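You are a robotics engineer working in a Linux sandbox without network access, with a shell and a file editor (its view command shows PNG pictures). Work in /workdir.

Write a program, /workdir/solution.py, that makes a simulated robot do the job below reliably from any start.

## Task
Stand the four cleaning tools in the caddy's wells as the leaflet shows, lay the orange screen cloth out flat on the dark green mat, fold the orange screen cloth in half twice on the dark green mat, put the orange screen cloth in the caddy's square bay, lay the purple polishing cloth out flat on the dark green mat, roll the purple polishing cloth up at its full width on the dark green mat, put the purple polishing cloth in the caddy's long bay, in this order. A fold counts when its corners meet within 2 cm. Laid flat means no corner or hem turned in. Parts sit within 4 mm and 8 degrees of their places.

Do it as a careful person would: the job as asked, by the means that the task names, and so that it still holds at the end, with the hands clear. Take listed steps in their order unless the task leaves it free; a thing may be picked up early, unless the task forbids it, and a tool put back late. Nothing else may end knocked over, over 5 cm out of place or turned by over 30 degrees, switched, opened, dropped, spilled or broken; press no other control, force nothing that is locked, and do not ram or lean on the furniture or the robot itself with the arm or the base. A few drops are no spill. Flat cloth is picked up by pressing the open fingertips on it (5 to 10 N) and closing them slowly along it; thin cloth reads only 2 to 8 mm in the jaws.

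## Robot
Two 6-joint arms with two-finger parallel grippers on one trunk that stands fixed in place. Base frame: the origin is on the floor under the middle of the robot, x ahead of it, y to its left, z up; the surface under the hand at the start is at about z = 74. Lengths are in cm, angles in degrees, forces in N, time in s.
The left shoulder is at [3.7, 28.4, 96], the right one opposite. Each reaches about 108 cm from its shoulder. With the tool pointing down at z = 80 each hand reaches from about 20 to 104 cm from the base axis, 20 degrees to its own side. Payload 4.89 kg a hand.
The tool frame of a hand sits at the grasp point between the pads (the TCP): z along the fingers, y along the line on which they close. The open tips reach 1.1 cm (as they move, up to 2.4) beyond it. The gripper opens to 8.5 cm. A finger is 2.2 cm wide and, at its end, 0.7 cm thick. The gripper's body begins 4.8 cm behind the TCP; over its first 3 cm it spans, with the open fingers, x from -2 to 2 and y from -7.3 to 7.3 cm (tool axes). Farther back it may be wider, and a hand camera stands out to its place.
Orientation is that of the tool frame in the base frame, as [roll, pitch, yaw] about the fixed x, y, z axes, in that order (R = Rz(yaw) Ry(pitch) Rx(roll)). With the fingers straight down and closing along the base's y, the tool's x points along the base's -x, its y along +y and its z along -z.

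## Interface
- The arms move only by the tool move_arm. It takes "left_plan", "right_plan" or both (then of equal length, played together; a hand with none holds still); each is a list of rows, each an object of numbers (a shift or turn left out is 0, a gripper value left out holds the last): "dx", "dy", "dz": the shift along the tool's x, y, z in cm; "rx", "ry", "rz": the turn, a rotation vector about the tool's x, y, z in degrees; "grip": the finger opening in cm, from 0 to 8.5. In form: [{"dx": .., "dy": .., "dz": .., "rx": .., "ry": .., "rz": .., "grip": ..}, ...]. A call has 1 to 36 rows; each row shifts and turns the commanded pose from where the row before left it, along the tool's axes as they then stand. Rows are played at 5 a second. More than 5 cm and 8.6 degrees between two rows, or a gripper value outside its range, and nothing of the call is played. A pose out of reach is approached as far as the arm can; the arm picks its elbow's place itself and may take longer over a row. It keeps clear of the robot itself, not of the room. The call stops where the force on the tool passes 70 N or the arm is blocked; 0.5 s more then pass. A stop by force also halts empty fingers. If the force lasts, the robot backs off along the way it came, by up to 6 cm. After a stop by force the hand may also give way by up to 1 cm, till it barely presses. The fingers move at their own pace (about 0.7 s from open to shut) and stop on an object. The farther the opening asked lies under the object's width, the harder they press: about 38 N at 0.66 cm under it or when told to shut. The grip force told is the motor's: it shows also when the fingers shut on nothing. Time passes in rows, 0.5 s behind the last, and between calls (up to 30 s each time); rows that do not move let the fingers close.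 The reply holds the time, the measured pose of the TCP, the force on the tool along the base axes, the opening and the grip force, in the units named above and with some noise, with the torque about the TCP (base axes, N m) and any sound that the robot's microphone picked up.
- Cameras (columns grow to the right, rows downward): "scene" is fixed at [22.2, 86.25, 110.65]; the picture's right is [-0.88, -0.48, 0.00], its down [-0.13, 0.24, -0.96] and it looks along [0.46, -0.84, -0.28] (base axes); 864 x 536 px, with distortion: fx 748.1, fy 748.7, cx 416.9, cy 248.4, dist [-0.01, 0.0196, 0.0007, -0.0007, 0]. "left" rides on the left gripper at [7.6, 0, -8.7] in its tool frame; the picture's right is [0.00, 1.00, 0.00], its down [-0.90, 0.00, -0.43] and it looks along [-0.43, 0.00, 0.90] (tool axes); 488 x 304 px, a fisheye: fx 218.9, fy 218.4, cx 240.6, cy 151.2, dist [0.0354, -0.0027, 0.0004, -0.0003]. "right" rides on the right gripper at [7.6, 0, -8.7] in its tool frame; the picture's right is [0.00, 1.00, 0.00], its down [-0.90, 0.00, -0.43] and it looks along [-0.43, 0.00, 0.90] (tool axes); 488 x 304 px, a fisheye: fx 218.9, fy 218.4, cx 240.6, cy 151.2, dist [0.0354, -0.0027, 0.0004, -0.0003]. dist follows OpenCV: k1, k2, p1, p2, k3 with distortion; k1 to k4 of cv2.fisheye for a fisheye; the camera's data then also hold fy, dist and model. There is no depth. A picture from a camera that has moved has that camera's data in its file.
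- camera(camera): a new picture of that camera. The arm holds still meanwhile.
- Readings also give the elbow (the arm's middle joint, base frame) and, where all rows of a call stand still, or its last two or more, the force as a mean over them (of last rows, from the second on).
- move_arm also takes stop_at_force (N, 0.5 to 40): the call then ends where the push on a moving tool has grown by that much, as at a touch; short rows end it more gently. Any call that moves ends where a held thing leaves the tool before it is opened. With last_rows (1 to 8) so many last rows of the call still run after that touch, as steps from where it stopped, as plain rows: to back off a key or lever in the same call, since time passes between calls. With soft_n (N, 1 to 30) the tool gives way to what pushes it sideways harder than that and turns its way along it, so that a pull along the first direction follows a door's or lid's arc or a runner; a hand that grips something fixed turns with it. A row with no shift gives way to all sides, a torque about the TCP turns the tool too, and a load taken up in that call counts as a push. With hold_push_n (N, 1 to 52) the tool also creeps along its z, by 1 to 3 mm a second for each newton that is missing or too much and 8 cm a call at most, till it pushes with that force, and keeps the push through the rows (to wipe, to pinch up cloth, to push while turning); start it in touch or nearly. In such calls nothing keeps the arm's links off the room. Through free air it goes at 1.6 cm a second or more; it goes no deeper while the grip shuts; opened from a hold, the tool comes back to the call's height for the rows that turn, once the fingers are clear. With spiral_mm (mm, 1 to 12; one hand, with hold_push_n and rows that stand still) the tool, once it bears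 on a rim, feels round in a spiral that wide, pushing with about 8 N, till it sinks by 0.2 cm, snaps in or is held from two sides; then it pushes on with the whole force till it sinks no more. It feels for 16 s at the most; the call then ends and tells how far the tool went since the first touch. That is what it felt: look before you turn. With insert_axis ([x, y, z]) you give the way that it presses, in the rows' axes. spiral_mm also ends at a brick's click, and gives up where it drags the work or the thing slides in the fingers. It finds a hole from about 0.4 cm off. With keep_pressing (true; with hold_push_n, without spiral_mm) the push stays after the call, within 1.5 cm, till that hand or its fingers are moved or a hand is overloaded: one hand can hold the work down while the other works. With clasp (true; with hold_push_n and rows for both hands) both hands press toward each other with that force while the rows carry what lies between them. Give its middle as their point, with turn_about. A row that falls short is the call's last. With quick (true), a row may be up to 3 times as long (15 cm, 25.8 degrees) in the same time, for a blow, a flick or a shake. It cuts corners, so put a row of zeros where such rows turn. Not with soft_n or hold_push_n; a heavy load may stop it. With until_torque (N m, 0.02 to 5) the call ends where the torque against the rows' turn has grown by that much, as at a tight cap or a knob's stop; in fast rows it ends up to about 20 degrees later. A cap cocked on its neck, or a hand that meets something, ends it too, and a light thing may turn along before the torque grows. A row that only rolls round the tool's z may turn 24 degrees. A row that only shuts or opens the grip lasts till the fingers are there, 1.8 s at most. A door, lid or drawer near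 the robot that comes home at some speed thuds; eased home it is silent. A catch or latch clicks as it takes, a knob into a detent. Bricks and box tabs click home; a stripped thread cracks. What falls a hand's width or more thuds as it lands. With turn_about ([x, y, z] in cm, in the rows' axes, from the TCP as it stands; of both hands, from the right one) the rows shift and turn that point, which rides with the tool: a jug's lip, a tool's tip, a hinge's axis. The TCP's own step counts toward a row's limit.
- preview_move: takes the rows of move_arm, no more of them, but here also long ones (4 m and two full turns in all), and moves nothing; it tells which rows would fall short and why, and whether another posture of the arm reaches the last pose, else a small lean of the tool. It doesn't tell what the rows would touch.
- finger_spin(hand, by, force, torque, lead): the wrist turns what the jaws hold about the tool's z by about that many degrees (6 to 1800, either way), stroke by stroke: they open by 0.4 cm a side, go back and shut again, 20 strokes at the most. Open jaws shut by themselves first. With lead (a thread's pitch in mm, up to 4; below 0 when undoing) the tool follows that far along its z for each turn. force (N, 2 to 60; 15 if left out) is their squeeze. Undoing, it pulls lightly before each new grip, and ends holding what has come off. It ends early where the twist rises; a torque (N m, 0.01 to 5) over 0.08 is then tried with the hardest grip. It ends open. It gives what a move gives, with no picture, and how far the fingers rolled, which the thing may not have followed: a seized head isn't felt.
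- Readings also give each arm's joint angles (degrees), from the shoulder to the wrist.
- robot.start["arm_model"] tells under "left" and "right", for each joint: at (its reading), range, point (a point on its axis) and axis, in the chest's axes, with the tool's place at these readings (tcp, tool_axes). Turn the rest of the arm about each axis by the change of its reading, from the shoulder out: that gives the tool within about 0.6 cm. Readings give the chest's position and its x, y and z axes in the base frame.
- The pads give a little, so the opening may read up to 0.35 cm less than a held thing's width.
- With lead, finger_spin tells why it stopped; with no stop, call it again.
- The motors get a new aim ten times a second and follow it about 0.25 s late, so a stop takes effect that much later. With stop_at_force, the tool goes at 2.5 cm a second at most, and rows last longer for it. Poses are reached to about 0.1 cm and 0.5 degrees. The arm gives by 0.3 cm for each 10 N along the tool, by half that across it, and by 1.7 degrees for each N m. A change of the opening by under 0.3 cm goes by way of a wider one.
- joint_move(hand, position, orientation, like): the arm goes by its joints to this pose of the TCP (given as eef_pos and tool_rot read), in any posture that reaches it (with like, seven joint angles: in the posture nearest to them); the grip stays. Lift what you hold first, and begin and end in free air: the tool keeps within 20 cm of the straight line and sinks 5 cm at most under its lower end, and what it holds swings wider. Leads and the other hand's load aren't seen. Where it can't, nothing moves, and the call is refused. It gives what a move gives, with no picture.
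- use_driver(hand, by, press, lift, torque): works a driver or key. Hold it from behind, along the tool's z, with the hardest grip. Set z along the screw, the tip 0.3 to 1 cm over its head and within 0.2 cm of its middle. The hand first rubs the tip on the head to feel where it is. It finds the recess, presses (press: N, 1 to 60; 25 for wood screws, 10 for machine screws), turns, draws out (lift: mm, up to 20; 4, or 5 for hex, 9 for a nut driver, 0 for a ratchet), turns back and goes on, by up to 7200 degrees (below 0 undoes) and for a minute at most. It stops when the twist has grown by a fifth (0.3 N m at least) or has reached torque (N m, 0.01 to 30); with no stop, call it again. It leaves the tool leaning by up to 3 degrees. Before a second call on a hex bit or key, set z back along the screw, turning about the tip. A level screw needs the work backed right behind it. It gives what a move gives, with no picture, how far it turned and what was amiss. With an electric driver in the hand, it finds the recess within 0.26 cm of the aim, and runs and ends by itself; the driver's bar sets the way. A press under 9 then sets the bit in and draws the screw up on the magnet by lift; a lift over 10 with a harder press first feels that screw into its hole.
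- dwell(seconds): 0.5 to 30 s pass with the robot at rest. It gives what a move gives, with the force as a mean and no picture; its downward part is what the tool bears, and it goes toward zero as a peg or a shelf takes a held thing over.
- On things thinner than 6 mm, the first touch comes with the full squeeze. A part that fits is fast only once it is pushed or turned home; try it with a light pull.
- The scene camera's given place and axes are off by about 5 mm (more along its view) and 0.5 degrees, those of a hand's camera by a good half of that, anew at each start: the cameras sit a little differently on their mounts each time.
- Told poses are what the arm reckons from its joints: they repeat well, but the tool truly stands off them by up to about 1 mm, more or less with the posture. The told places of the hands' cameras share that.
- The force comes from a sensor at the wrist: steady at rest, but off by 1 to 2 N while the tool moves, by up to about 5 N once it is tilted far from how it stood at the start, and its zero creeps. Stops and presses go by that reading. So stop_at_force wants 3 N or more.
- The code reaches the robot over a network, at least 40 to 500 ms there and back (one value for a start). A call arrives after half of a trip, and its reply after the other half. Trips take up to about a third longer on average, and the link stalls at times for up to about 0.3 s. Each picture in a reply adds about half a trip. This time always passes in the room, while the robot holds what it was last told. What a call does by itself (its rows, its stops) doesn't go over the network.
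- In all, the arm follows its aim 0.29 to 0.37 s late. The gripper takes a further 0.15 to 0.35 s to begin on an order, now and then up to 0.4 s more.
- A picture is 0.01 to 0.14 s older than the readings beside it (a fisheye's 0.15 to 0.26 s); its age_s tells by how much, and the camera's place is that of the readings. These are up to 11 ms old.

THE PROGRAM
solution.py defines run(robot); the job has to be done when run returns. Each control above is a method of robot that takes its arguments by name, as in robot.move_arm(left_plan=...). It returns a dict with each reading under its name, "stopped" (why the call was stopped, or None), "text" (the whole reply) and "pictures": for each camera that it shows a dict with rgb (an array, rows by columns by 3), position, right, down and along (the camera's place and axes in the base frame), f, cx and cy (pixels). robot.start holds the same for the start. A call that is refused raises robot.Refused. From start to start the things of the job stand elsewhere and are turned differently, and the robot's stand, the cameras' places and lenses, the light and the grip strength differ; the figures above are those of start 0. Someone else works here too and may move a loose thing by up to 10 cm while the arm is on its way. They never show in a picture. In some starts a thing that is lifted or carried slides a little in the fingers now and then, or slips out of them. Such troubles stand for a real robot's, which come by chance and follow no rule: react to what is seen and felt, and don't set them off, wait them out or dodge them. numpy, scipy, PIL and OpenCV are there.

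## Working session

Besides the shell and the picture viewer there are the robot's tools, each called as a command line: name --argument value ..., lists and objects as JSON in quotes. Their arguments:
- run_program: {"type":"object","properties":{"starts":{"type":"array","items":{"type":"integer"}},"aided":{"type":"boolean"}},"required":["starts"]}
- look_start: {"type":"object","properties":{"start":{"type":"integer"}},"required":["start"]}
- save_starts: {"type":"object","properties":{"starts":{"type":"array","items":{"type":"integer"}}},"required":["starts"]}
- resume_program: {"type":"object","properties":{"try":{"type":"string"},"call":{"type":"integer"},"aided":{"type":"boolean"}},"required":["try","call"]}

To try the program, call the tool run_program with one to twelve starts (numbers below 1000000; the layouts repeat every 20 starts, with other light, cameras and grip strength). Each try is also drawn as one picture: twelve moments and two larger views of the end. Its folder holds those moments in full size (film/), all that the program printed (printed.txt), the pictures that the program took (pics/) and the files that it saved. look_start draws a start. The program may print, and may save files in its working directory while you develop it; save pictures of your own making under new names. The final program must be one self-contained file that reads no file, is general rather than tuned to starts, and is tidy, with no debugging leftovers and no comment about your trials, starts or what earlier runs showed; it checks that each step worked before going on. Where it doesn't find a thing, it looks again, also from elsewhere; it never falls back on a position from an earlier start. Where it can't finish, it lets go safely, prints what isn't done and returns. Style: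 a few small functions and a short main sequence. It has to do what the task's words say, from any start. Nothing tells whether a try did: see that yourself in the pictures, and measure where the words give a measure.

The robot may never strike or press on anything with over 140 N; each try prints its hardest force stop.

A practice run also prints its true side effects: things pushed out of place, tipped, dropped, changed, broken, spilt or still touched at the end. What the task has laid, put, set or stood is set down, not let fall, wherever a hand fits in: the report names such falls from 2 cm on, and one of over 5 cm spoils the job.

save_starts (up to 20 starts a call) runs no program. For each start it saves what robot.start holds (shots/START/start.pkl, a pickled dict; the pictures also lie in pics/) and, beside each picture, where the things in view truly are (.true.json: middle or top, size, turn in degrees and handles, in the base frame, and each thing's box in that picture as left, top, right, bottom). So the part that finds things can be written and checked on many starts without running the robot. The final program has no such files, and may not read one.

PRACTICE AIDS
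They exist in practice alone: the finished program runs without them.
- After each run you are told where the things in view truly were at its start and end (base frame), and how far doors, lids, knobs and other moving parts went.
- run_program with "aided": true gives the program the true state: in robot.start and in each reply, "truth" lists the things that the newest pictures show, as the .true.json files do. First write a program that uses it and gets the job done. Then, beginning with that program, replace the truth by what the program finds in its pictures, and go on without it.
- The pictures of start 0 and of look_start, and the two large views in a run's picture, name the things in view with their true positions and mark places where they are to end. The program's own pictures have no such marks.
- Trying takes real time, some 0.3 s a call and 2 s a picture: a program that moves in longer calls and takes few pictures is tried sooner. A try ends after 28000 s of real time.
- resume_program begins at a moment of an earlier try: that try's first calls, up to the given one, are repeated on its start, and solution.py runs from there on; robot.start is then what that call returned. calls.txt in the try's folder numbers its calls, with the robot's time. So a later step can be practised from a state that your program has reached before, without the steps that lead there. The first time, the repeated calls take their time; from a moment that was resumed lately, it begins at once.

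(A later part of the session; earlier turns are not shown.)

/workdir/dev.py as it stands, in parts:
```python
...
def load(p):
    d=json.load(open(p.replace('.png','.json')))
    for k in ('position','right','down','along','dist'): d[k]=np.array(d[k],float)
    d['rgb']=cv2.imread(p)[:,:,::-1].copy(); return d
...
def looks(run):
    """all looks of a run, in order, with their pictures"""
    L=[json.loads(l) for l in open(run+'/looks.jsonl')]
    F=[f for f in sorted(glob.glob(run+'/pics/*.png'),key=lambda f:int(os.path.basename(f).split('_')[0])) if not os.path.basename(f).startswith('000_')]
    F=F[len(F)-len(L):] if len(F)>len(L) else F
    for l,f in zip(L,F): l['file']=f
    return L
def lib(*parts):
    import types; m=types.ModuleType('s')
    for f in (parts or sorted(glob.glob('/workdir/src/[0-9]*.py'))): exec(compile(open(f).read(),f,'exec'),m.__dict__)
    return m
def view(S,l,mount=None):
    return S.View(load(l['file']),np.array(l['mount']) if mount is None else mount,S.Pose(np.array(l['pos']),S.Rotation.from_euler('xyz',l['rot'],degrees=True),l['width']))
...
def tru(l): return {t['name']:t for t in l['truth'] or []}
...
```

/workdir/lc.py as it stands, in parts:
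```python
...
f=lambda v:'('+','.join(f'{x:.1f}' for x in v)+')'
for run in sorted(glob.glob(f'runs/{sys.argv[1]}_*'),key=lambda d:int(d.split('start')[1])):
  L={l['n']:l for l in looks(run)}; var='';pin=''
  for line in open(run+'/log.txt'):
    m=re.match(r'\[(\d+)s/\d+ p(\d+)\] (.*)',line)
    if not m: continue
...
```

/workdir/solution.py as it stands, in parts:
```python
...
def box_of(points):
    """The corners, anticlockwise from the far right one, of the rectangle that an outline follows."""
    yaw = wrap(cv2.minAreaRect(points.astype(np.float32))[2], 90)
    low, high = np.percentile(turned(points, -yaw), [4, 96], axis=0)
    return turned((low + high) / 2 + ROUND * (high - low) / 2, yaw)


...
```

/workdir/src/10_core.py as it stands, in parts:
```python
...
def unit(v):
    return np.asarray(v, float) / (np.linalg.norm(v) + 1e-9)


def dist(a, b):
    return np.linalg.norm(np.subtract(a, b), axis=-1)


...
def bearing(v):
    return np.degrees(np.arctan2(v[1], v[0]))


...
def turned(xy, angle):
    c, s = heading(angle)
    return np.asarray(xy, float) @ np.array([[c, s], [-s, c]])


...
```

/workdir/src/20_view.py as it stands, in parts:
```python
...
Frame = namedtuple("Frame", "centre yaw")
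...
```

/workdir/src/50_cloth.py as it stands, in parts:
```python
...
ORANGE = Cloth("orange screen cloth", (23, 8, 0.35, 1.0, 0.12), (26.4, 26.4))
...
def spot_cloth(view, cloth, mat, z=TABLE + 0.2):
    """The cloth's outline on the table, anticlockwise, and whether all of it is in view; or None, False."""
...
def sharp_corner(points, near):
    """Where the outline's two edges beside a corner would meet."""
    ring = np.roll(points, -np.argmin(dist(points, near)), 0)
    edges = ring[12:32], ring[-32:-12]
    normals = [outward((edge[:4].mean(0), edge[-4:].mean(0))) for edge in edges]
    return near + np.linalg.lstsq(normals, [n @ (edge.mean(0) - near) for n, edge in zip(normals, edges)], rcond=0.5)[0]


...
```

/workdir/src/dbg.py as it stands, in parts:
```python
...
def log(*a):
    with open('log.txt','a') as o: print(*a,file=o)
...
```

```bash
cd /workdir && sed -i "s/        else:\$/        elif 'over' in sys.argv[2]:/" lc.py && python3 lc.py 036 folded,hang2 | sed "s/'//g;s/, stow: .//" | cut -c1-150 | tail -n +10
```

```text
_start1 59 {open: 7, tilt: 45} f1 L (-0.4,-1.3,0.1) R (0.3,-0.4,1.9)
     60 hang2 [0.4] [0.19] (-6.8,1.6,2.9) | (0.7,-0.2,-2.3) (0.7,-1.3,-1.8) (0.0,-4.6,-0.7)
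     61 folded  (-6.5,-2.6,0.9) | (0.4,-2.9,-0.4) (0.1,-2.6,-0.3) (0.0,-2.3,1.4)
_start5 62 {open: 7, tilt: 45} f1 L (-0.4,0.3,0.4) R (-1.1,1.2,-0.1)
     63 hang2 [0.29] [0.21] (-5.8,3.1,1.5) | (0.0,-4.3,-0.2) (2.3,-7.5,-1.4) (0.3,-4.7,0.4)
     64 folded  (-7.5,-4.0,0.2) | (1.9,-1.5,0.9) (2.9,-2.3,0.6) (1.6,-1.1,0.9)
start11 46 {open: 7, tilt: 0} f1 L (-0.3,-0.6,0.9) R (0.3,-0.7,0.5)
     47 hang2 [0.26] [0.19] (-4.5,3.8,1.2) | (-1.0,-0.6,-1.1) (-2.0,-3.6,0.3) (-2.4,-5.9,0.7)
     48 folded  (-6.7,-2.1,0.1) | (1.1,-3.9,0.0) (-0.2,-2.2,0.0) (-0.3,-2.3,0.5)
start11 86 {open: 5, tilt: 0} f1 L (-0.3,-0.3,0.1) R (-0.1,0.7,0.1)
     87 hang2 [0.79] [0.21] (-6.6,0.9,0.7) | (2.7,6.8,0.0) (3.5,-9.2,-0.6) (-0.5,-1.4,2.4)
     88 folded  (-6.0,-6.9,0.5) | (6.2,4.2,-0.4) (9.3,-5.4,0.0) (-1.8,2.4,-0.4)
start12 53 {open: 5, tilt: 45} f1 L (1.1,0.3,0.0) R (-0.4,1.2,1.3)
     54 hang2 [0.48] [0.2] (-3.2,0.5,2.2) | (-0.1,-0.4,-1.0) (-1.6,-1.6,-1.1) (-1.9,-3.3,0.0)
     55 folded  (-3.4,-4.1,0.3) | (-0.2,-2.0,-0.2) (-2.6,-1.8,-0.1) (-2.0,-1.7,1.8)
start12 87 {open: 7, tilt: 45} f1 L (-0.3,0.8,0.7) R (-1.0,1.1,0.0)
     88 hang2 [0.33] [0.18] (-6.6,1.3,1.7) | (1.8,-0.6,-0.6) (1.6,-2.3,-0.9) (0.6,-2.6,1.3)
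     89 folded  (-6.6,-4.7,0.1) | (2.6,-1.3,0.0) (2.0,-1.4,0.3) (0.9,0.4,0.4)
start13 47 {open: 7, tilt: 45} f1 L (0.3,-0.4,0.2) R (0.7,0.5,0.3)
     48 hang2 [0.43] [0.39] (-5.6,1.3,1.5) | (-0.5,-0.8,-0.6) (0.7,-2.7,-0.9) (1.2,-3.8,0.7)
     49 folded  (-6.4,-4.3,0.5) | (0.0,-0.6,0.2) (0.7,-0.9,1.0) (1.7,0.1,1.1)
start13 82 {open: 5, tilt: 45} f1 L (-0.2,0.4,1.1) R (-0.3,0.2,0.5)
     83 hang2 [0.89] [0.19] (-5.6,3.7,2.4) | (1.4,-3.4,-1.7) (-0.7,-3.2,-1.5) (-1.2,-5.0,0.4)
     84 folded  (-4.9,-4.8,0.1) | (2.0,-1.8,0.2) (-0.7,-1.6,0.0) (-1.4,0.1,0.4)
start15 77 {open: 7, tilt: 0} f1 L (-1.0,-0.9,1.0) R (-0.2,-0.5,0.3)
     78 hang2 [0.84] [0.15] (-5.5,3.1,2.6) | (0.3,-1.8,-1.9) (0.5,-3.0,-1.6) (-1.1,-4.4,-1.1)
     79 folded  (-6.1,-1.7,0.1) | (0.8,-3.6,0.1) (0.7,-3.7,0.3) (-0.3,-3.3,0.5)
start16 48 {open: 5, tilt: 45} f1 L (-0.3,0.0,0.1) R (-0.2,0.6,1.3)
     49 hang2 [1.05] [0.23] (-5.6,1.6,0.7) | (2.2,10.9,-0.6) (0.8,-12.6,-0.4) (-0.3,-2.5,1.3)
     50 folded  (-5.8,-5.6,1.2) | (6.7,5.0,-1.1) (3.6,-6.5,-0.7) (-1.7,2.0,0.6)
start16 67 {open: 7, tilt: 45} f1 L (-0.1,0.6,0.1) R (-0.9,0.9,0.4)
     68 hang2 [0.43] [0.22] (-6.4,0.8,1.9) | (0.7,-0.7,-1.1) (1.9,-1.7,-1.5) (1.2,-3.0,0.1)
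     69 folded  (-6.9,-4.3,0.5) | (1.2,-1.2,0.1) (2.6,-1.9,-0.2) (1.9,-0.6,0.8)
start17 55 {open: 7, tilt: 45} f1 L (-0.2,-0.5,0.1) R (-0.8,0.0,1.4)
     56 hang2 [0.44] [0.18] (-6.0,2.4,1.7) | (0.3,-0.4,-0.7) (0.8,-2.4,-0.8) (0.4,-4.1,0.2)
     57 folded  (-7.0,-3.4,0.7) | (0.5,-1.6,-0.3) (1.2,-1.5,0.2) (0.7,-0.5,1.7)
start18 48 {open: 5, tilt: 0} f1 L (-0.2,-1.0,0.0) R (-0.2,-0.6,0.2)
     49 hang2 [0.33] [0.21] (-6.0,1.5,2.2) | (0.2,0.0,-1.4) (1.4,-2.7,-1.5) (0.0,-4.3,0.1)
     50 folded  (-6.1,-4.6,0.1) | (0.6,-1.9,0.0) (1.3,-2.2,0.3) (-0.3,-0.6,1.2)
start18 97 {open: 7, tilt: 0} f1 L (-0.4,-1.1,0.9) R (0.4,0.9,0.2)
     98 hang2 [0.29] [0.17] (-5.5,2.8,1.9) | (0.5,0.5,-1.6) (0.0,-4.7,-1.8) (-0.7,-2.8,-0.1)
     99 folded  (-6.1,-4.1,0.1) | (0.8,-2.0,0.2) (0.8,-2.6,0.1) (-0.5,-0.4,0.0)
start19 44 {open: 7, tilt: 0} f1 L (-0.2,-0.4,0.1) R (0.3,-0.1,0.6)
     45 hang2 [0.41] [0.27] (-6.2,2.4,1.3) | (0.2,-0.4,-0.5) (-0.5,-2.6,-0.2) (-0.5,-3.1,0.2)
     46 folded  (-7.0,-3.2,0.1) | (0.6,-1.0,0.1) (0.2,-1.3,0.7) (0.5,-1.0,1.3)
start19 62 {open: 5, tilt: 0} f1 L (-0.3,0.1,0.3) R (-0.4,0.5,0.1)
     63 hang2 [0.41] [0.22] (-6.4,2.6,3.4) | (4.6,3.4,-3.3) (6.0,-3.3,-3.3) (0.7,-4.8,-1.1)
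     64 folded  (-7.2,-2.6,0.1) | (6.2,-6.5,0.3) (8.9,-3.8,0.4) (2.3,-2.8,0.0)
start19 78 {open: 7, tilt: 45} f1 L (-0.8,-0.4,-0.6) R (-0.2,-0.9,0.6)
     79 hang2 [0.29] [0.22] (-4.7,2.8,1.3) | (-0.5,-0.2,-0.7) (-0.4,-5.5,-0.4) (-2.4,-4.5,0.4)
     80 folded  (-6.3,-4.7,0.2) | (0.8,-2.0,-0.1) (1.3,-2.6,0.6) (-0.7,-0.6,0.9)
```

```bash
cd /workdir && cat al.py dev.py | head -80
```

```text
import sys,re
from dev import *
S=lib()
# al.py runs(comma, e.g. 032_start11) w cols tagregex : scene crops, hand crops and top views in order
ims=[];lab=[];pat=re.compile(sys.argv[4]); H=int(os.environ.get('H',70)); G=int(os.environ.get('G',110))
for r in sys.argv[1].split(','):
  run=glob.glob(f'runs/{r}' if 'start' in r else f'runs/{r}_*')[0]; A={}
  for m in re.finditer(r'p(\d+)\] (PEEK|ACT|SNAP) (\S+)',open(run+'/log.txt').read()): A[int(m[1])-1]=(m[2],m[3])
  for l in looks(run):
    k,tag=A.get(l['n'],('-','-'))
    if not (pat.fullmatch(tag) or pat.fullmatch(k[0]+tag)) or k=='-': continue
    c=S.ORANGE if l['cloth']==S.ORANGE.name else S.PURPLE
    if k=='PEEK': im=u8(view(S,l))[180-G:180+G,240-G:240+G]
    elif k=='SNAP':
        p=load(l['file']); t=tru(l).get(c.name)
        if not t: continue
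        u,v=proj(p,t['centre']).astype(int); u=min(max(u,H),864-H); v=min(max(v,H),536-H); im=np.clip(p['rgb']*1.3,0,255).astype(np.uint8)[v-H:v+H,u-H:u+H]
    else: h=float(os.environ.get('HALF',12)); t=tru(l).get(c.name); im=cloth_top(S,l,c,half=h,res=h/200,marks=False,centre=np.array(t['centre'][:2]) if t else None)
    ims.append(cv2.resize(im,(600,600),interpolation=cv2.INTER_CUBIC)); lab.append(f"{r.replace('_start',':')} {l['n']} {tag}")
sheet(ims,int(sys.argv[3]),w=int(sys.argv[2]),labels=lab)
import json,cv2,numpy as np,glob,os,pickle
def load(p):
    d=json.load(open(p.replace('.png','.json')))
    for k in ('position','right','down','along','dist'): d[k]=np.array(d[k],float)
    d['rgb']=cv2.imread(p)[:,:,::-1].copy(); return d
def proj(pic,P):
    P=np.asarray(P,float); q=(P-pic['position'])@np.array([pic['right'],pic['down'],pic['along']]).T
    k=pic['dist']
    if pic['model']=='fisheye':
        r=np.hypot(q[...,0],q[...,1])+1e-9; t=np.arctan2(r,q[...,2]); t2=t*t
        s=t*(1+t2*(k[0]+t2*(k[1]+t2*(k[2]+t2*k[3]))))/r; x,y=q[...,0]*s,q[...,1]*s
    else:
        a,b=q[...,0]/q[...,2],q[...,1]/q[...,2]; r=a*a+b*b; s=1+r*(k[0]+r*(k[1]+r*k[4]))
        x=a*s+2*k[2]*a*b+k[3]*(r+2*a*a); y=b*s+k[2]*(r+2*b*b)+2*k[3]*a*b
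    return np.stack([pic['cx']+pic['f']*x,pic['cy']+pic['fy']*y],-1)
def top(pic,c,half,z,res=0.05,yaw=0):
    """up = +x, left = +y"""
    g=np.arange(half,-half,-res); X,Y=np.meshgrid(g,g,indexing='ij'); a=np.radians(yaw)
    P=np.stack([c[0]+X*np.cos(a)-Y*np.sin(a),c[1]+X*np.sin(a)+Y*np.cos(a),0*X+z],-1)
    uv=proj(pic,P).astype(np.float32)
    return cv2.remap(pic['rgb'],uv[...,0],uv[...,1],cv2.INTER_CUBIC)
def sheet(ims,cols,name='v/a.png',w=None,rgb=True,labels=None):
    if w: ims=[cv2.resize(i,(w,int(round(i.shape[0]*w/i.shape[1]))),interpolation=cv2.INTER_AREA) for i in ims]
    H=max(i.shape[0] for i in ims);W=max(i.shape[1] for i in ims)
    rows=-(-len(ims)//cols); o=np.zeros((rows*H,cols*W,3),np.uint8)
    for k,i in enumerate(ims):
        if i.ndim==2: i=np.dstack([i]*3)
        o[k//cols*H:k//cols*H+i.shape[0],k%cols*W:k%cols*W+i.shape[1]]=i
        if labels: cv2.putText(o,str(labels[k]),(k%cols*W+4,k//cols*H+H-6),0,.45,(255,0,0),1,cv2.LINE_AA)
    cv2.imwrite(name,o[:,:,::-1] if rgb else o)
def looks(run):
    """all looks of a run, in order, with their pictures"""
    L=[json.loads(l) for l in open(run+'/looks.jsonl')]
    F=[f for f in sorted(glob.glob(run+'/pics/*.png'),key=lambda f:int(os.path.basename(f).split('_')[0])) if not os.path.basename(f).startswith('000_')]
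    F=F[len(F)-len(L):] if len(F)>len(L) else F
    for l,f in zip(L,F): l['file']=f
    return L
def lib(*parts):
    import types; m=types.ModuleType('s')
    for f in (parts or sorted(glob.glob('/workdir/src/[0-9]*.py'))): exec(compile(open(f).read(),f,'exec'),m.__dict__)
    return m
def view(S,l,mount=None):
    return S.View(load(l['file']),np.array(l['mount']) if mount is None else mount,S.Pose(np.array(l['pos']),S.Rotation.from_euler('xyz',l['rot'],degrees=True),l['width']))
def u8(v): return np.clip(v.rgb,0,255).astype(np.uint8)
def tru(l): return {t['name']:t for t in l['truth'] or []}
np.set_printoptions(precision=2,suppress=True,linewidth=200)
def cloth_top(S,l,cloth,half=21,res=.14,marks=True,centre=None):
    v=view(S,l); P,whole=S.spot_cloth(v,cloth,S.Frame(np.array([55.,5]),0)); c=centre if centre is not None else (S.middle_of(P) if P is not None else v.eye[:2])
    G=S.grid(c,half,res)[::-1,::-1]; im=np.clip(S.sample(v.rgb,v.pixels(S.at(G,74.2)))*(1.1 if cloth is S.ORANGE else 1.5),0,255).astype(np.uint8)
    px=lambda p:tuple(np.round(((c+half-np.array(p)[:2])/res)[::-1]).astype(int).tolist())
    if marks and P is not None:
        for p in P[::3]: cv2.circle(im,px(p),0,(255,255,255))
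        if S.area(P)>.6*np.prod(cloth.size):
            K=S.spread_corners(P,cloth.size); cv2.polylines(im,[np.array([px(k) for k in K])],True,(255,255,0))
    t=tru(l).get(cloth.name)
    if t:
        for k in t['own_corners']: cv2.circle(im,px(k),2,(0,255,0),-1)
    return im
```

```bash
cd /workdir && H=75 HALF=15 python3 al.py 036_start0,036_start1,036_start11,036_start13,036_start17,036_start18,036_start19 200 9 'folded|hang2'
```

```text
(no output)
```

View /workdir/v/a.png

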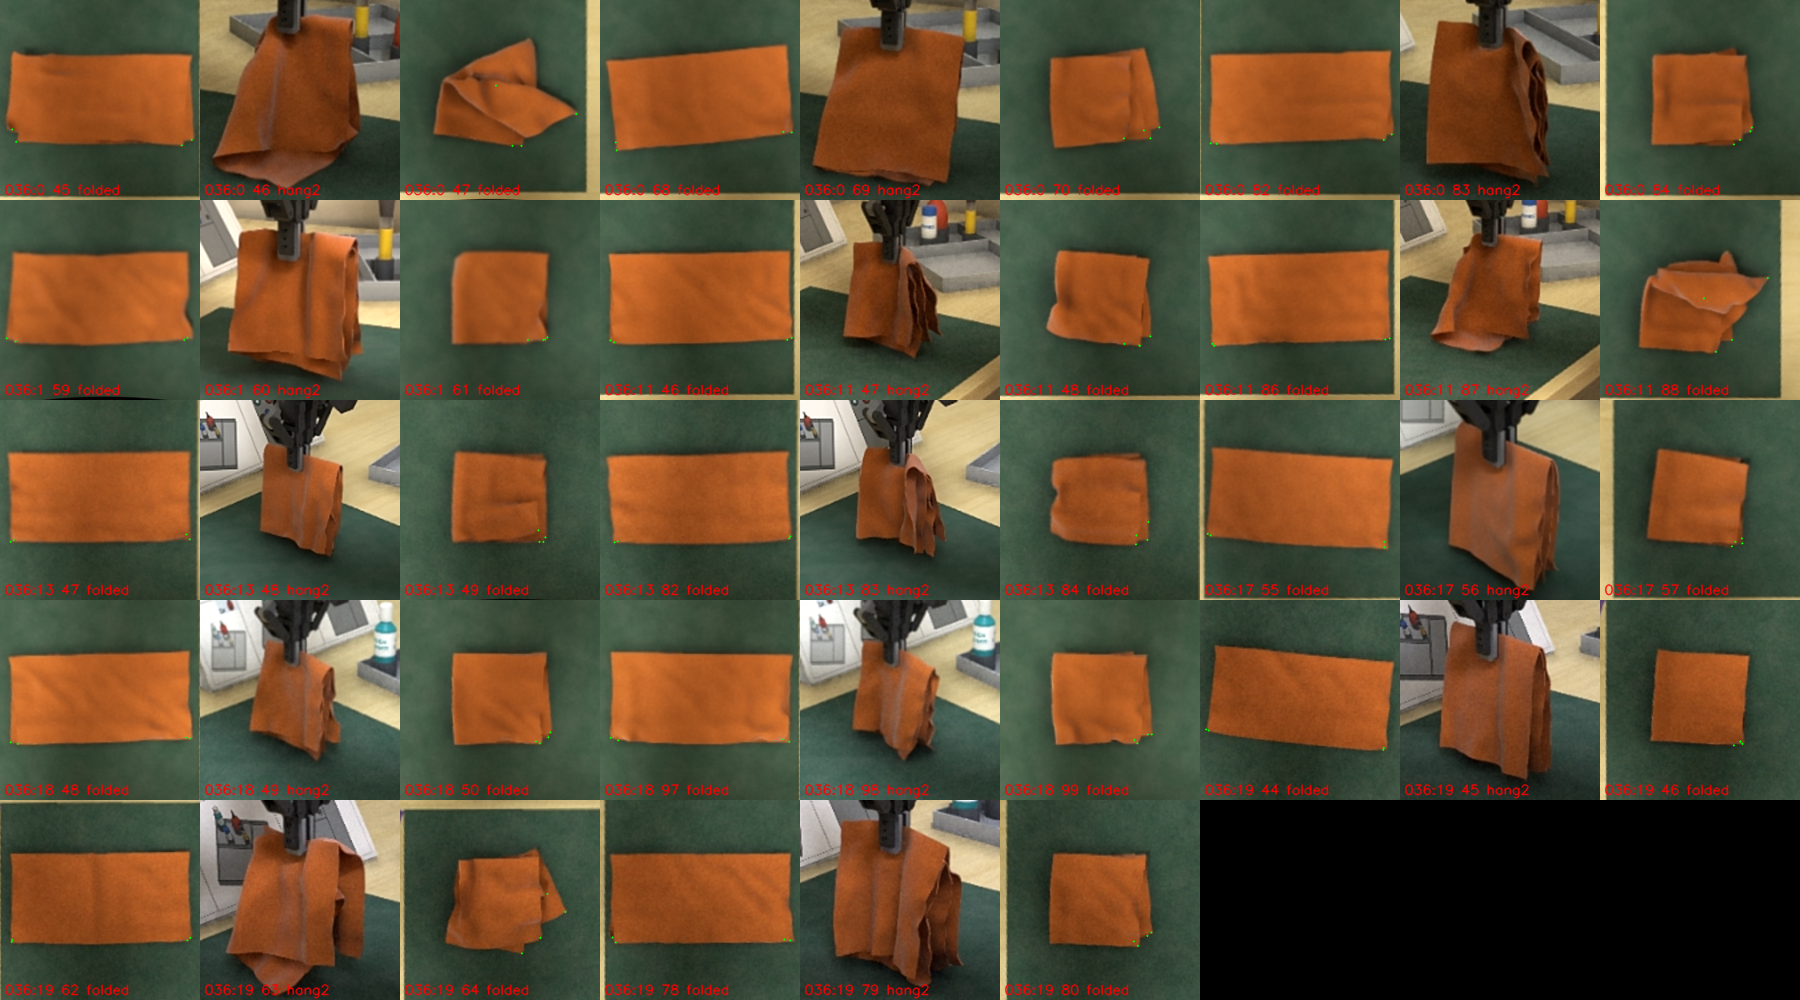

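```bash
cd /workdir && python3 lc.py 036 felt,over,landed,bay,back | sed "s/'//g" | cut -c1-150 | sed 's/^ *//'
```

```text
71 felt  (-6.1,-7.8,0.1) | (1.7,-1.4,0.0) (1.1,1.0,0.5) (0.0,3.9,2.1)
85 felt  (-6.4,-4.3,0.4) | (2.7,-2.8,-0.3) (1.8,-2.7,-0.3) (0.6,-1.0,0.2)
87 over K[0.77] [0.33] (5.8,15.6,17.7) | (-0.5,0.9,-0.3) (-0.2,0.9,0.1) (0.4,1.7,1.8) 
88 landed  (6.5,7.1,0.4) | (-0.9,1.2,0.5) (-0.7,1.0,0.5) (-0.2,-0.3,0.8) 
89 bay  (6.5,7.1,0.1) | (-0.9,1.4,0.4) (-0.7,1.2,0.4) (-0.4,-0.3,1.0) 3.0
90 felt  (6.5,7.1,0.1) | (-0.9,1.4,0.3) (-0.7,1.2,0.3) (-0.2,-0.3,0.9) 
91 back  (-6.4,-12.4,0.1) | (0.6,-1.0,0.6) (1.0,-1.0,0.8) (1.0,0.5,1.2)
93 over F[0.56] [0.27] (5.8,15.2,15.1) | (-0.4,0.6,-0.2) (-1.5,0.5,-0.7) (-1.6,1.4,1.3) 
94 landed  (6.4,6.0,0.1) | (-0.8,1.0,0.6) (-1.8,1.4,0.9) (-2.0,-0.2,1.2) 
95 bay  (6.4,6.0,0.1) | (-0.8,1.0,0.5) (-1.8,1.4,0.8) (-2.0,-0.2,1.1) 3.1
96 felt  (6.5,6.1,0.1) | (-0.8,1.0,0.3) (-1.8,1.4,0.5) (-1.9,-0.1,1.0) 
62 felt  (-7.0,-3.2,0.4) | (0.7,-2.3,-0.3) (0.5,-2.1,-0.2) (0.1,-1.9,0.9)
64 over G[0.68] [0.3] (5.9,15.1,18.6) | (0.7,0.3,-0.8) (0.3,0.3,-0.7) (0.6,2.4,-0.1) 
65 landed  (6.5,5.8,0.4) | (0.2,1.1,0.1) (-0.1,1.2,0.2) (0.0,1.2,1.2) 
66 bay  (6.5,5.8,0.3) | (0.2,1.1,0.2) (-0.1,1.2,0.3) (0.1,1.3,1.3) 2.5
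67 felt  (6.5,5.8,0.3) | (0.1,1.2,0.1) (-0.1,1.2,0.2) (0.0,1.2,1.1) 
68 back  (-11.2,-11.9,0.7) | (-1.7,1.2,-0.3) (-1.3,1.3,-0.1) (-4.0,6.2,0.9)
65 felt  (-7.5,-4.1,0.2) | (1.7,-1.5,0.0) (2.9,-2.5,-0.1) (1.7,-1.6,0.2)
67 over K[0.24] [0.26] (5.0,11.1,14.0) | (-5.1,-0.6,-8.2) (-8.8,7.2,-4.4) (0.3,6.4,5.1) 
68 landed  (9.2,9.0,3.0) | (-9.6,1.8,-2.8) (-13.5,7.8,-0.6) (-3.5,-4.0,0.8) 
69 bay  (9.2,9.0,2.9) | (-9.6,1.8,-2.8) (-13.2,7.6,-1.2) (-3.5,-3.9,0.5) 4.5
49 felt  (-6.7,-2.0,0.1) | (1.1,-4.0,0.0) (-0.2,-2.3,0.0) (-0.5,-2.4,0.2)
51 over K[0.53] [0.36] (5.5,12.9,19.0) | (-0.6,2.3,-2.3) (0.5,4.1,-0.3) (1.1,4.1,-0.1) 
52 landed  (7.4,4.9,0.1) | (-2.0,3.2,0.0) (-0.7,1.8,0.6) (-0.4,1.9,0.8) 
53 bay  (7.4,4.9,0.1) | (-1.9,3.3,0.0) (-0.6,1.9,0.3) (-0.4,1.9,0.6) 3.5
54 felt  (7.3,4.8,0.1) | (-1.8,3.4,0.0) (-0.6,1.9,0.1) (-0.3,2.0,0.3) 
56 felt  (-3.4,-4.1,0.3) | (-0.2,-2.1,-0.2) (-2.6,-2.0,-0.2) (-2.1,-2.0,1.4)
58 over F[0.44] [0.32] (3.9,13.8,16.3) | (1.1,0.5,-0.9) (1.9,3.0,-0.6) (0.9,4.2,0.1) 
59 landed  (3.9,5.5,0.4) | (1.5,1.1,-0.1) (3.7,0.6,0.1) (2.4,0.5,1.9) 
60 bay  (4.0,5.5,0.3) | (1.5,1.1,-0.2) (3.6,0.7,0.0) (2.5,0.6,1.8) 2.1
61 felt  (4.0,5.4,0.3) | (1.4,1.3,-0.2) (3.8,1.1,0.0) (2.9,1.1,1.3) 
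90 felt  (-6.6,-4.7,0.1) | (2.5,-1.3,0.0) (2.0,-1.4,0.2) (0.8,0.4,0.3)
92 over G[0.81] [0.27] (6.1,12.5,15.0) | (-1.1,1.3,0.7) (-1.9,2.5,0.3) (-0.8,2.8,3.2) 
93 landed  (7.0,8.7,0.7) | (-1.5,-0.1,0.8) (-2.4,0.1,1.6) (-0.8,-2.5,0.3) 
94 bay  (7.1,8.4,0.1) | (-1.7,0.1,0.5) (-2.3,0.2,1.8) (-0.8,-2.4,0.8) 3.4
95 felt  (7.3,8.6,0.1) | (-1.7,0.1,0.1) (-2.4,0.1,0.3) (-0.9,-2.6,0.3) 
96 back  (-5.6,-7.1,0.1) | (8.4,5.8,1.0) (18.3,-0.4,0.0) (1.8,8.2,1.8)
50 felt  (-6.4,-4.3,0.4) | (0.0,-0.6,0.2) (0.5,-1.0,0.8) (1.7,0.1,1.2)
52 over G[0.73] [0.3] (4.8,14.4,16.7) | (1.8,1.1,0.7) (1.0,2.3,0.8) (1.1,3.9,3.1) 
53 landed  (5.9,7.1,0.6) | (1.0,-0.4,0.1) (0.2,-0.1,0.8) (0.0,-1.4,1.0) 
54 bay  (5.9,7.1,0.5) | (1.1,-0.3,0.1) (0.2,-0.0,0.8) (0.4,-1.6,1.1) 2.1
55 felt  (5.9,7.1,0.4) | (1.0,-0.4,0.1) (0.3,-0.1,0.5) (0.5,-1.7,1.1) 
56 back  (-12.1,-13.2,0.5) | (-1.3,0.3,-0.2) (3.0,5.8,0.9) (0.2,8.6,0.8)
85 felt  (-4.9,-4.8,0.1) | (1.7,-1.9,0.1) (-1.0,-1.7,0.0) (-1.8,0.0,0.4)
87 over K[0.51] [0.39] (5.9,14.9,18.6) | (-1.4,0.7,-1.3) (0.7,0.5,-0.7) (0.9,1.7,1.0) 
88 landed  (7.2,5.9,0.2) | (-2.8,1.9,0.5) (-0.5,1.6,0.6) (-0.5,0.5,0.9) 
89 bay  (7.2,5.8,0.1) | (-3.0,1.9,0.4) (-0.6,1.8,0.6) (-0.4,0.4,1.0) 2.9
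90 felt  (7.2,5.8,0.1) | (-2.9,1.9,0.3) (-0.5,1.6,0.3) (-0.2,0.4,0.8) 
91 back  (-13.1,-6.1,0.1) | (4.2,-1.3,0.5) (1.7,-0.4,0.7) (1.2,2.2,0.8)
80 felt  (-6.2,-1.7,0.1) | (0.9,-3.6,0.0) (0.9,-3.8,0.2) (-0.1,-3.5,0.3)
82 over F[0.4] [0.38] (4.2,12.2,17.0) | (0.9,1.5,-2.5) (0.9,2.9,-2.3) (3.4,4.2,-1.1) 
83 landed  (5.9,5.9,0.1) | (-0.1,1.4,0.2) (-0.5,1.7,0.4) (1.3,0.9,0.4) 
84 bay  (5.9,5.8,0.1) | (-0.1,1.4,0.2) (-0.5,1.7,0.4) (1.3,0.9,0.4) 2.5
85 felt  (5.9,5.8,0.1) | (-0.1,1.4,0.1) (-0.5,1.7,0.3) (1.5,0.6,0.0) 
86 back  (-7.2,-14.0,1.0) | (2.7,1.2,-0.5) (9.2,-0.4,0.1) (-5.8,7.2,-0.9)
70 felt  (-7.0,-4.3,0.5) | (1.3,-1.2,0.0) (2.7,-1.9,-0.3) (2.0,-0.7,0.4)
72 over K[1.0] [0.5] (6.4,16.5,16.9) | (-0.9,-1.2,1.3) (-0.7,-0.8,2.0) (-0.5,1.7,4.5) 
73 landed  (7.8,8.3,2.5) | (-2.3,-0.8,-1.7) (-2.1,-1.2,-1.6) (-2.1,-2.7,-1.6) 
74 bay  (7.8,8.3,2.6) | (-1.5,-1.2,-2.0) (-1.3,-1.6,-2.0) (-1.6,-3.0,-1.6) 3.1
75 felt  (9.0,8.0,2.8) | (-1.5,-0.9,-2.1) (-1.3,-1.3,-2.1) (-1.8,-2.5,-1.9) 
58 felt  (-7.1,-3.5,0.4) | (0.6,-1.4,-0.1) (1.2,-1.4,0.3) (0.4,-0.6,1.3)
60 over K[0.97] [0.42] (5.9,13.3,16.9) | (0.7,0.8,0.7) (0.1,2.5,1.1) (0.6,3.8,3.0) 
61 landed  (6.4,8.7,0.5) | (0.7,-0.5,0.0) (-0.1,-0.6,0.5) (0.6,-2.1,1.6) 
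62 bay  (6.4,8.7,0.3) | (0.7,-0.6,0.1) (-0.1,-0.6,0.6) (0.8,-2.4,1.7) 2.7
63 felt  (6.4,8.7,0.2) | (0.6,-0.5,0.2) (-0.2,-0.6,0.6) (1.0,-2.3,1.4) 
64 back  (-5.2,-7.8,0.7) | (0.2,0.8,0.0) (0.8,1.0,0.6) (-0.5,2.8,1.1)
66 over F[0.76] [0.48] (3.4,14.1,12.6) | (3.1,-0.4,4.4) (2.2,2.2,4.7) (3.3,4.2,8.5) 
67 landed  (4.5,8.4,2.0) | (2.9,-3.3,-1.6) (1.7,-3.3,-1.2) (3.5,-6.4,-0.3) 
68 bay  (4.5,8.3,2.0) | (2.8,-3.1,-1.8) (1.6,-3.0,-1.3) (3.6,-5.9,-0.3) 3.4
51 felt  (-6.1,-4.6,0.1) | (0.6,-1.9,0.0) (1.3,-2.2,0.1) (-0.5,-0.6,0.6)
53 over F[0.35] [0.27] (5.1,12.7,15.7) | (0.0,0.7,-1.3) (-1.1,2.3,-1.5) (1.3,3.6,0.7) 
54 landed  (6.1,6.4,0.1) | (-0.2,1.5,0.0) (-1.3,1.8,0.6) (0.9,-0.4,1.1) 
55 bay  (6.1,6.4,0.1) | (-0.2,1.5,0.0) (-1.3,1.8,0.6) (1.0,-0.3,0.9) 2.0
56 felt  (6.1,6.4,0.1) | (-0.2,1.6,0.0) (-1.3,1.8,0.4) (1.0,-0.2,0.7) 
57 back  (-11.1,-10.9,0.1) | (-2.4,3.5,0.0) (-1.6,3.4,0.9) (-4.1,7.2,0.3)
100 felt  (-6.1,-4.3,0.1) | (0.7,-1.8,0.0) (0.8,-2.4,0.1) (-0.8,-0.2,0.0)
102 over G[0.79] [0.27] (5.0,12.4,16.1) | (0.1,0.8,-0.3) (0.7,3.0,-0.4) (1.8,1.6,2.5) 
103 landed  (5.7,8.1,0.1) | (0.8,-0.2,0.2) (0.4,0.0,0.9) (2.1,-2.6,0.0) 
104 bay  (5.7,8.1,0.1) | (0.8,-0.2,0.2) (0.4,0.0,0.9) (2.1,-2.6,0.0) 2.5
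105 felt  (5.7,8.1,0.1) | (0.9,-0.2,0.1) (0.4,0.0,0.7) (2.1,-2.7,0.0) 
47 felt  (-7.0,-3.2,0.1) | (0.5,-1.0,0.1) (0.2,-1.3,0.7) (0.4,-1.1,1.1)
49 over G[0.72] [0.21] (6.2,14.1,17.1) | (0.3,0.1,0.7) (0.6,2.1,0.7) (0.7,2.3,1.4) 
50 landed  (6.9,6.9,0.1) | (0.2,-0.6,0.1) (0.0,-0.2,0.8) (-0.3,-0.2,1.2) 
51 bay  (6.9,6.8,0.1) | (0.1,-0.6,0.1) (0.0,-0.2,0.7) (-0.2,-0.4,1.1) 1.9
52 felt  (6.9,6.8,0.1) | (0.1,-0.6,0.1) (0.0,-0.1,0.7) (-0.2,-0.4,1.1) 
53 back  (-6.3,-11.1,0.1) | (8.4,5.6,0.0) (16.6,-1.1,1.9) (-3.1,8.7,0.5)
81 felt  (-6.3,-4.7,0.1) | (0.8,-2.2,0.0) (1.3,-2.6,0.6) (-1.0,-0.5,0.8)
83 over F[0.35] [0.22] (4.8,11.9,16.2) | (0.5,0.5,-1.3) (0.1,3.7,-1.6) (2.3,3.4,0.7) 
84 landed  (4.2,5.2,0.2) | (2.1,1.9,-0.1) (1.3,2.4,1.1) (3.6,-0.1,0.2) 
85 bay  (4.3,5.2,0.2) | (2.0,1.9,-0.1) (1.2,2.4,1.0) (3.6,-0.2,0.2) 3.2
86 felt  (4.2,5.2,0.1) | (2.1,2.0,0.0) (1.2,2.5,0.7) (3.8,-0.2,0.4) 
```

```bash
cd /workdir && cat > lf.py <<'EOF'
import sys,re
from dev import *
S=lib()
for run in sorted(glob.glob(f'runs/{sys.argv[1]}_*'),key=lambda d:int(d.split('start')[1])):
  L={l['n']:l for l in looks(run)}; F=[]
  for line in open(run+'/log.txt'):
    m=re.match(r'\[(\d+)s/\d+ p(\d+)\] (.*)',line)
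    if not m: continue
    n=int(m[2])-1; r=m[3]
    if r.startswith('FEEL'): w=r.split(' ',3); F.append((float(w[1]),float(w[2]),eval(w[3])))
    if r.startswith('FELT'):
        K=np.array(tru(L[n])[S.ORANGE.name]['own_corners']); inw=S.unit(np.subtract(F[0][2][4],F[3][2][4])); c=np.array(F[3][2][4])-inw*.8
        Q=S.turned(K[:,:2]-c,45-S.bearing(inw)); lean=eval(r[r.index(']')+1:r.index('TF')])
        print(run[-7:],n,'max %.1f xy %.1f'%(S.dist(K[:,None],K).max(),S.dist(K[:,None,:2],K[:,:2]).max()),'stop',[f[2][0] for f in F],'hold',[f[2][2] for f in F],'N',[f[2][3] for f in F][::2],'lean %.0f'%np.hypot(*lean[:2]),' '.join('%.1f,%.1f'%tuple(q) for q in Q)); F=[]
EOF
python3 lf.py 036 | sed 's/0\././g;s/, / /g'
```

```text
_start0 71 max 5.9 xy 5.6 stop [.39 .29 .15 .16 .0] hold [.37 .26 .14 .15 .0] N [3.5 3.5 3.5] lean 0 1.0,5.4 .1,1.6 1.4,-.2 1.4,2.3
_start0 85 max 3.9 xy 3.9 stop [.5 .33 .2 .02 .01] hold [.46 .31 .18 .02 .01] N [3.4 3.5 3.3] lean 0 2.0,-.2 .8,1.5 .2,2.5 2.8,-.3
_start0 90 max 1.9 xy 1.8 stop [.83 .86 2.49 2.55] hold [.8 .83 2.44 2.54] N [3.0 2.9] lean 0 .4,.3 .1,1.8 -.1,1.5 .6,.0
_start0 96 max 2.3 xy 2.2 stop [.84 .81 .7 .59] hold [.79 .77 .68 .57] N [3.4 3.3] lean 0 1.5,-.3 1.7,1.2 -.2,1.2 .5,.1
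_start1 62 max 2.4 xy 2.4 stop [.47 .45 .37 .3 -.01] hold [.43 .41 .35 .28 -.01] N [3.1 3.1 3.9] lean 0 1.0,.1 .8,.3 .4,.5 .3,2.4
_start1 67 max 1.6 xy 1.2 stop [.87 .9 .87 .78] hold [.83 .86 .83 .75] N [3.2 3.1] lean 0 .6,.1 .8,.1 .7,.0 .7,1.2
_start5 65 max 3.8 xy 3.8 stop [.55 .32 .21 -.02 -.02] hold [.52 .3 .17 -.02 -.02] N [3.2 3.5 3.4] lean 0 2.9,-.5 1.7,.4 .0,2.1 1.7,.5
start11 49 max 4.1 xy 4.1 stop [.45 .37 .31 .21 .0] hold [.41 .33 .3 .18 .0] N [3.1 3.1 3.3] lean 0 1.6,-.2 .2,1.4 -.1,1.3 .4,3.7
start11 54 max 3.8 xy 3.8 stop [.9 .8 .73 2.57] hold [.88 .78 .7 2.54] N [3.4 3.3] lean 0 1.5,.0 .5,1.6 .2,1.5 .1,3.5
start12 56 max 3.3 xy 3.3 stop [.47 .34 .25 .22 -.01] hold [.45 .32 .23 .2 -.02] N [3.1 3.3 3.6] lean 0 2.5,2.6 .4,.7 -.1,.7 2.3,.5
start12 61 max 3.9 xy 3.9 stop [.89 .79 .72 .64] hold [.87 .76 .71 .61] N [3.2 3.2] lean 0 3.6,1.5 .8,.4 -.1,.3 2.3,.2
start12 90 max 2.8 xy 2.8 stop [.44 .35 .23 .14 -.02] hold [.42 .33 .2 .12 -.03] N [3.2 3.5 3.3] lean 0 .1,1.2 2.6,-.1 2.1,-.2 .9,1.6
start12 95 max 3.1 xy 3.1 stop [.83 .72 1.57 2.56] hold [.81 .7 1.06 2.55] N [3.2 .4] lean 0 .1,-.1 1.8,-.1 2.5,-.2 1.0,2.5
start13 50 max 2.1 xy 1.8 stop [.4 .43 .32 .26 -.05] hold [.36 .41 .3 .22 -.05] N [3.2 3.1 3.3] lean 0 1.8,1.1 .1,1.1 .0,.5 .5,.1
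start13 55 max 2.1 xy 1.8 stop [.88 .82 .72 .6] hold [.82 .78 .7 .56] N [2.9 3.0] lean 0 1.3,1.8 1.8,.1 .7,.5 1.5,.2
start13 85 max 4.0 xy 4.0 stop [.43 .31 .23 .1 -.05] hold [.38 .28 .21 .09 -.06] N [3.2 3.2 3.8] lean 0 .6,.0 3.3,-.2 1.6,1.7 -.2,1.8
start13 90 max 3.5 xy 3.5 stop [.84 .67 .6 2.56] hold [.81 .64 .56 2.53] N [3.0 3.1] lean 0 .8,.7 3.2,.4 .3,2.3 .6,2.0
start15 80 max 3.9 xy 3.9 stop [.43 .32 .21 .09 -.08] hold [.38 .3 .19 .06 -.08] N [3.2 3.4 3.6] lean 0 2.3,.2 2.3,.0 1.3,.3 1.2,3.8
start15 85 max 2.3 xy 2.2 stop [.91 .7 .56 1.99] hold [.87 .68 .55 1.99] N [3.8 3.1] lean 0 2.5,.5 2.8,.3 .8,1.2 2.2,2.0
start16 70 max 3.3 xy 3.3 stop [.49 .39 .19 .06 .02] hold [.43 .34 .15 .01 .02] N [3.0 4.0 4.0] lean 0 2.5,.1 1.9,1.3 -.1,2.0 1.1,.8
start16 75 max 3.6 xy 3.1 stop [.87 2.41 2.77 2.77] hold [.83 2.2 2.76 2.77] N [3.1 3.4] lean 0 .1,2.0 .3,3.3 -1.0,.5 .4,1.7
start17 58 max 1.9 xy 1.8 stop [.44 .45 .38 .28 -.04] hold [.4 .42 .35 .24 -.04] N [3.2 3.5 3.6] lean 1 .7,.6 .2,1.1 1.0,-.2 1.6,-.1
start17 63 max 2.9 xy 2.5 stop [.88 .88 .75 2.59] hold [.86 .85 .73 2.56] N [3.2 3.2] lean 0 .4,1.9 1.5,-.4 .9,.1 1.7,.3
start18 51 max 2.6 xy 2.6 stop [.45 .37 .28 .13 -.04] hold [.4 .35 .26 .12 -.04] N [3.5 3.3 3.8] lean 0 1.0,.4 .5,2.3 -.1,1.7 1.7,.0
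start18 56 max 3.1 xy 3.1 stop [.84 .82 .68 1.72] hold [.83 .8 .67 1.54] N [3.2 3.2] lean 0 .9,.0 .8,1.6 -.3,1.9 2.0,-.3
start18 100 max 2.7 xy 2.7 stop [.46 .39 .25 .15 -.06] hold [.41 .35 .21 .11 -.06] N [3.4 3.2 3.4] lean 0 -.2,2.1 1.3,-.1 1.2,.5 .6,2.3
start18 105 max 3.5 xy 3.5 stop [.86 .77 .66 1.52] hold [.82 .73 .63 .83] N [3.2 2.9] lean 0 -.3,2.6 1.7,.0 1.1,.2 2.1,.1
start19 47 max 1.6 xy 1.3 stop [.46 .51 .45 .35 .02] hold [.41 .48 .4 .32 .01] N [3.2 3.2 4.0] lean 0 .5,.5 .1,1.5 .6,.6 .3,.3
start19 52 max 1.2 xy .6 stop [.78 .87 .84 .78] hold [.75 .84 .82 .76] N [3.2 3.3] lean 0 .2,.5 .1,.1 -.0,.7 .1,.2
start19 81 max 3.1 xy 3.1 stop [.49 .37 .23 .1 -.01] hold [.46 .33 .21 .09 -.01] N [3.3 3.2 3.3] lean 0 -.1,2.0 1.0,2.4 1.7,.2 2.2,-.2
start19 86 max 3.9 xy 3.8 stop [.78 .61 .51 .38] hold [.76 .58 .5 .34] N [2.9 3.9] lean 0 -.2,2.5 3.7,2.4 1.6,.3 2.5,-.1
```

```bash
cd /workdir && cat > ld.py <<'EOF'
import sys,re
from dev import *
S=lib()
f=lambda v:'('+','.join(f'{x:.1f}' for x in v)+')'
for run in sorted(sum((glob.glob(f'runs/{r}_*') for r in sys.argv[1:]),[]),key=lambda d:int(d.split('start')[1])):
  L={l['n']:l for l in looks(run)}; acts=[]
  for line in open(run+'/log.txt'):
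    m=re.match(r'\[(\d+)s/\d+ p(\d+)\] (.*)',line)
    if not m: continue
    n=int(m[2])-1; r=m[3]
    if r.startswith('ACT'): acts.append(r.split()[1][:2])
    if r.startswith('FLAT') and L[n]['cloth']==S.ORANGE.name:
        K=np.array(tru(L[n])[S.ORANGE.name]['own_corners']); c=K.mean(0); order=[int(np.argmax((K-c)[:,:2]@d)) for d in ((-1,1),(1,1),(1,-1),(-1,-1))]; K=K[order]
        mat=S.Frame(*pickle.load(open(run+'/state.pkl','rb'))[1]); P=S.spot_cloth(view(S,L[n]),S.ORANGE,mat)[0]; C=np.array([S.sharp_corner(P,k) for k in S.box_of(P)])[[2,1,0,3]]
        M=np.array(tru(L[n+1])[S.ORANGE.name]['own_corners'])[order]
        print(run[5:8],run[14:],n,''.join(map(str,order)),'diag %.1f seen %.1f'%(S.dist(K[0],K[2])-S.dist(K[1],K[3]),S.dist(C[0],C[2])-S.dist(C[1],C[3])),'sides',f(S.dist(K,np.roll(K,-1,0))),'z',f(K[:,2]-74.1),'L',f(M[0]-M[1]),'R',f(M[3]-M[2]),' '.join(acts[-3:]))
EOF
python3 ld.py 036 | sed 's/0\././g'
```

```text
036 0 44 0123 diag -.9 seen .4 sides (24.7,26.5,26.5,25.4) z (1.6,.0,.0,.0) L (1.9,.6,1.9) R (-.8,1.5,-.1) la la dr
036 0 67 1230 diag 1.4 seen 1.1 sides (25.6,26.1,25.5,25.6) z (.0,.0,1.0,1.2) L (-1.2,-.2,.2) R (.1,1.3,1.9) la la pa
036 0 81 2301 diag 1.3 seen 2.1 sides (26.3,25.9,25.1,25.8) z (.0,.9,1.3,.2) L (.1,.9,-.1) R (-.8,1.2,.6) ha la dr
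036 1 58 3012 diag -1.2 seen -.2 sides (25.7,25.8,25.5,26.2) z (.0,.4,.8,1.8) L (-.4,-1.3,.1) R (.3,-.4,1.9) pa sm un
036 5 61 2301 diag 1.6 seen .9 sides (26.2,26.0,26.4,25.7) z (.0,1.4,.5,.0) L (-.4,.3,.4) R (-1.1,1.2,-.1) la dr pa
036 11 45 3012 diag -.9 seen -.7 sides (26.0,26.2,26.2,26.6) z (.8,.0,.0,.4) L (-.3,-.6,.9) R (.3,-.7,.5) ha la la
036 11 85 3210 diag .4 seen .3 sides (26.5,26.6,26.3,26.1) z (.0,.0,.5,.0) L (-.3,-.3,.1) R (-.1,.7,.1) la la pa
036 12 52 0321 diag 1.0 seen .1 sides (26.0,25.8,25.8,25.6) z (.0,.0,.0,1.5) L (1.1,.3,.0) R (-.4,1.2,1.3) ha la la
036 12 86 0123 diag 1.6 seen 1.8 sides (25.8,26.1,25.5,26.5) z (.5,.0,.5,.0) L (-.3,.8,.7) R (-1.0,1.1,.0) pa sm un
036 13 46 1230 diag .8 seen .4 sides (26.1,26.9,25.4,25.8) z (.0,.0,.0,.9) L (.3,-.4,.2) R (.7,.5,.3) ha la dr
036 13 81 2103 diag .3 seen .3 sides (25.6,26.3,26.2,25.9) z (.5,.2,.4,.1) L (-.2,.4,1.1) R (-.3,.2,.5) la la dr
036 15 76 3012 diag .2 seen .8 sides (25.8,25.6,25.4,25.5) z (.7,.3,.8,.2) L (-1.0,-.9,1.0) R (-.2,-.5,.3) pa sm un
036 16 47 0123 diag -.4 seen -.6 sides (25.9,26.7,26.3,25.7) z (.0,.0,.0,.7) L (-.3,.0,.1) R (-.2,.6,1.3) pa sm ce
036 16 66 2301 diag 1.1 seen 1.1 sides (25.4,26.4,26.2,26.3) z (.0,.2,.3,.3) L (-.1,.6,.1) R (-.9,.9,.4) un la dr
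036 17 54 1230 diag -1.2 seen -1.8 sides (26.4,26.6,24.8,25.8) z (.0,.0,.0,1.3) L (-.2,-.5,.1) R (-.8,.0,1.4) la la dr
036 18 47 1032 diag -1.1 seen -.8 sides (26.5,26.2,25.8,25.8) z (.0,.0,.0,.2) L (-.2,-1.0,.0) R (-.2,-.6,.2) ha la dr
036 18 96 3210 diag .0 seen .3 sides (25.8,26.6,25.9,25.3) z (.8,.2,.0,.0) L (-.4,-1.1,.9) R (.4,.9,.2) la la dr
036 19 43 1230 diag -.6 seen -1.3 sides (25.1,26.7,26.0,25.9) z (.0,.0,.0,1.0) L (-.2,-.4,.1) R (.3,-.1,.6) ha ha la
036 19 61 3012 diag .1 seen -.5 sides (26.4,26.7,26.0,26.1) z (.0,.3,.0,.0) L (-.3,.1,.3) R (-.4,.5,.1) ha la dr
036 19 77 1230 diag -1.5 seen -1.2 sides (26.2,25.6,26.1,25.8) z (.0,.0,.0,.5) L (-.8,-.4,-.6) R (-.2,-.9,.6) ha la dr
```

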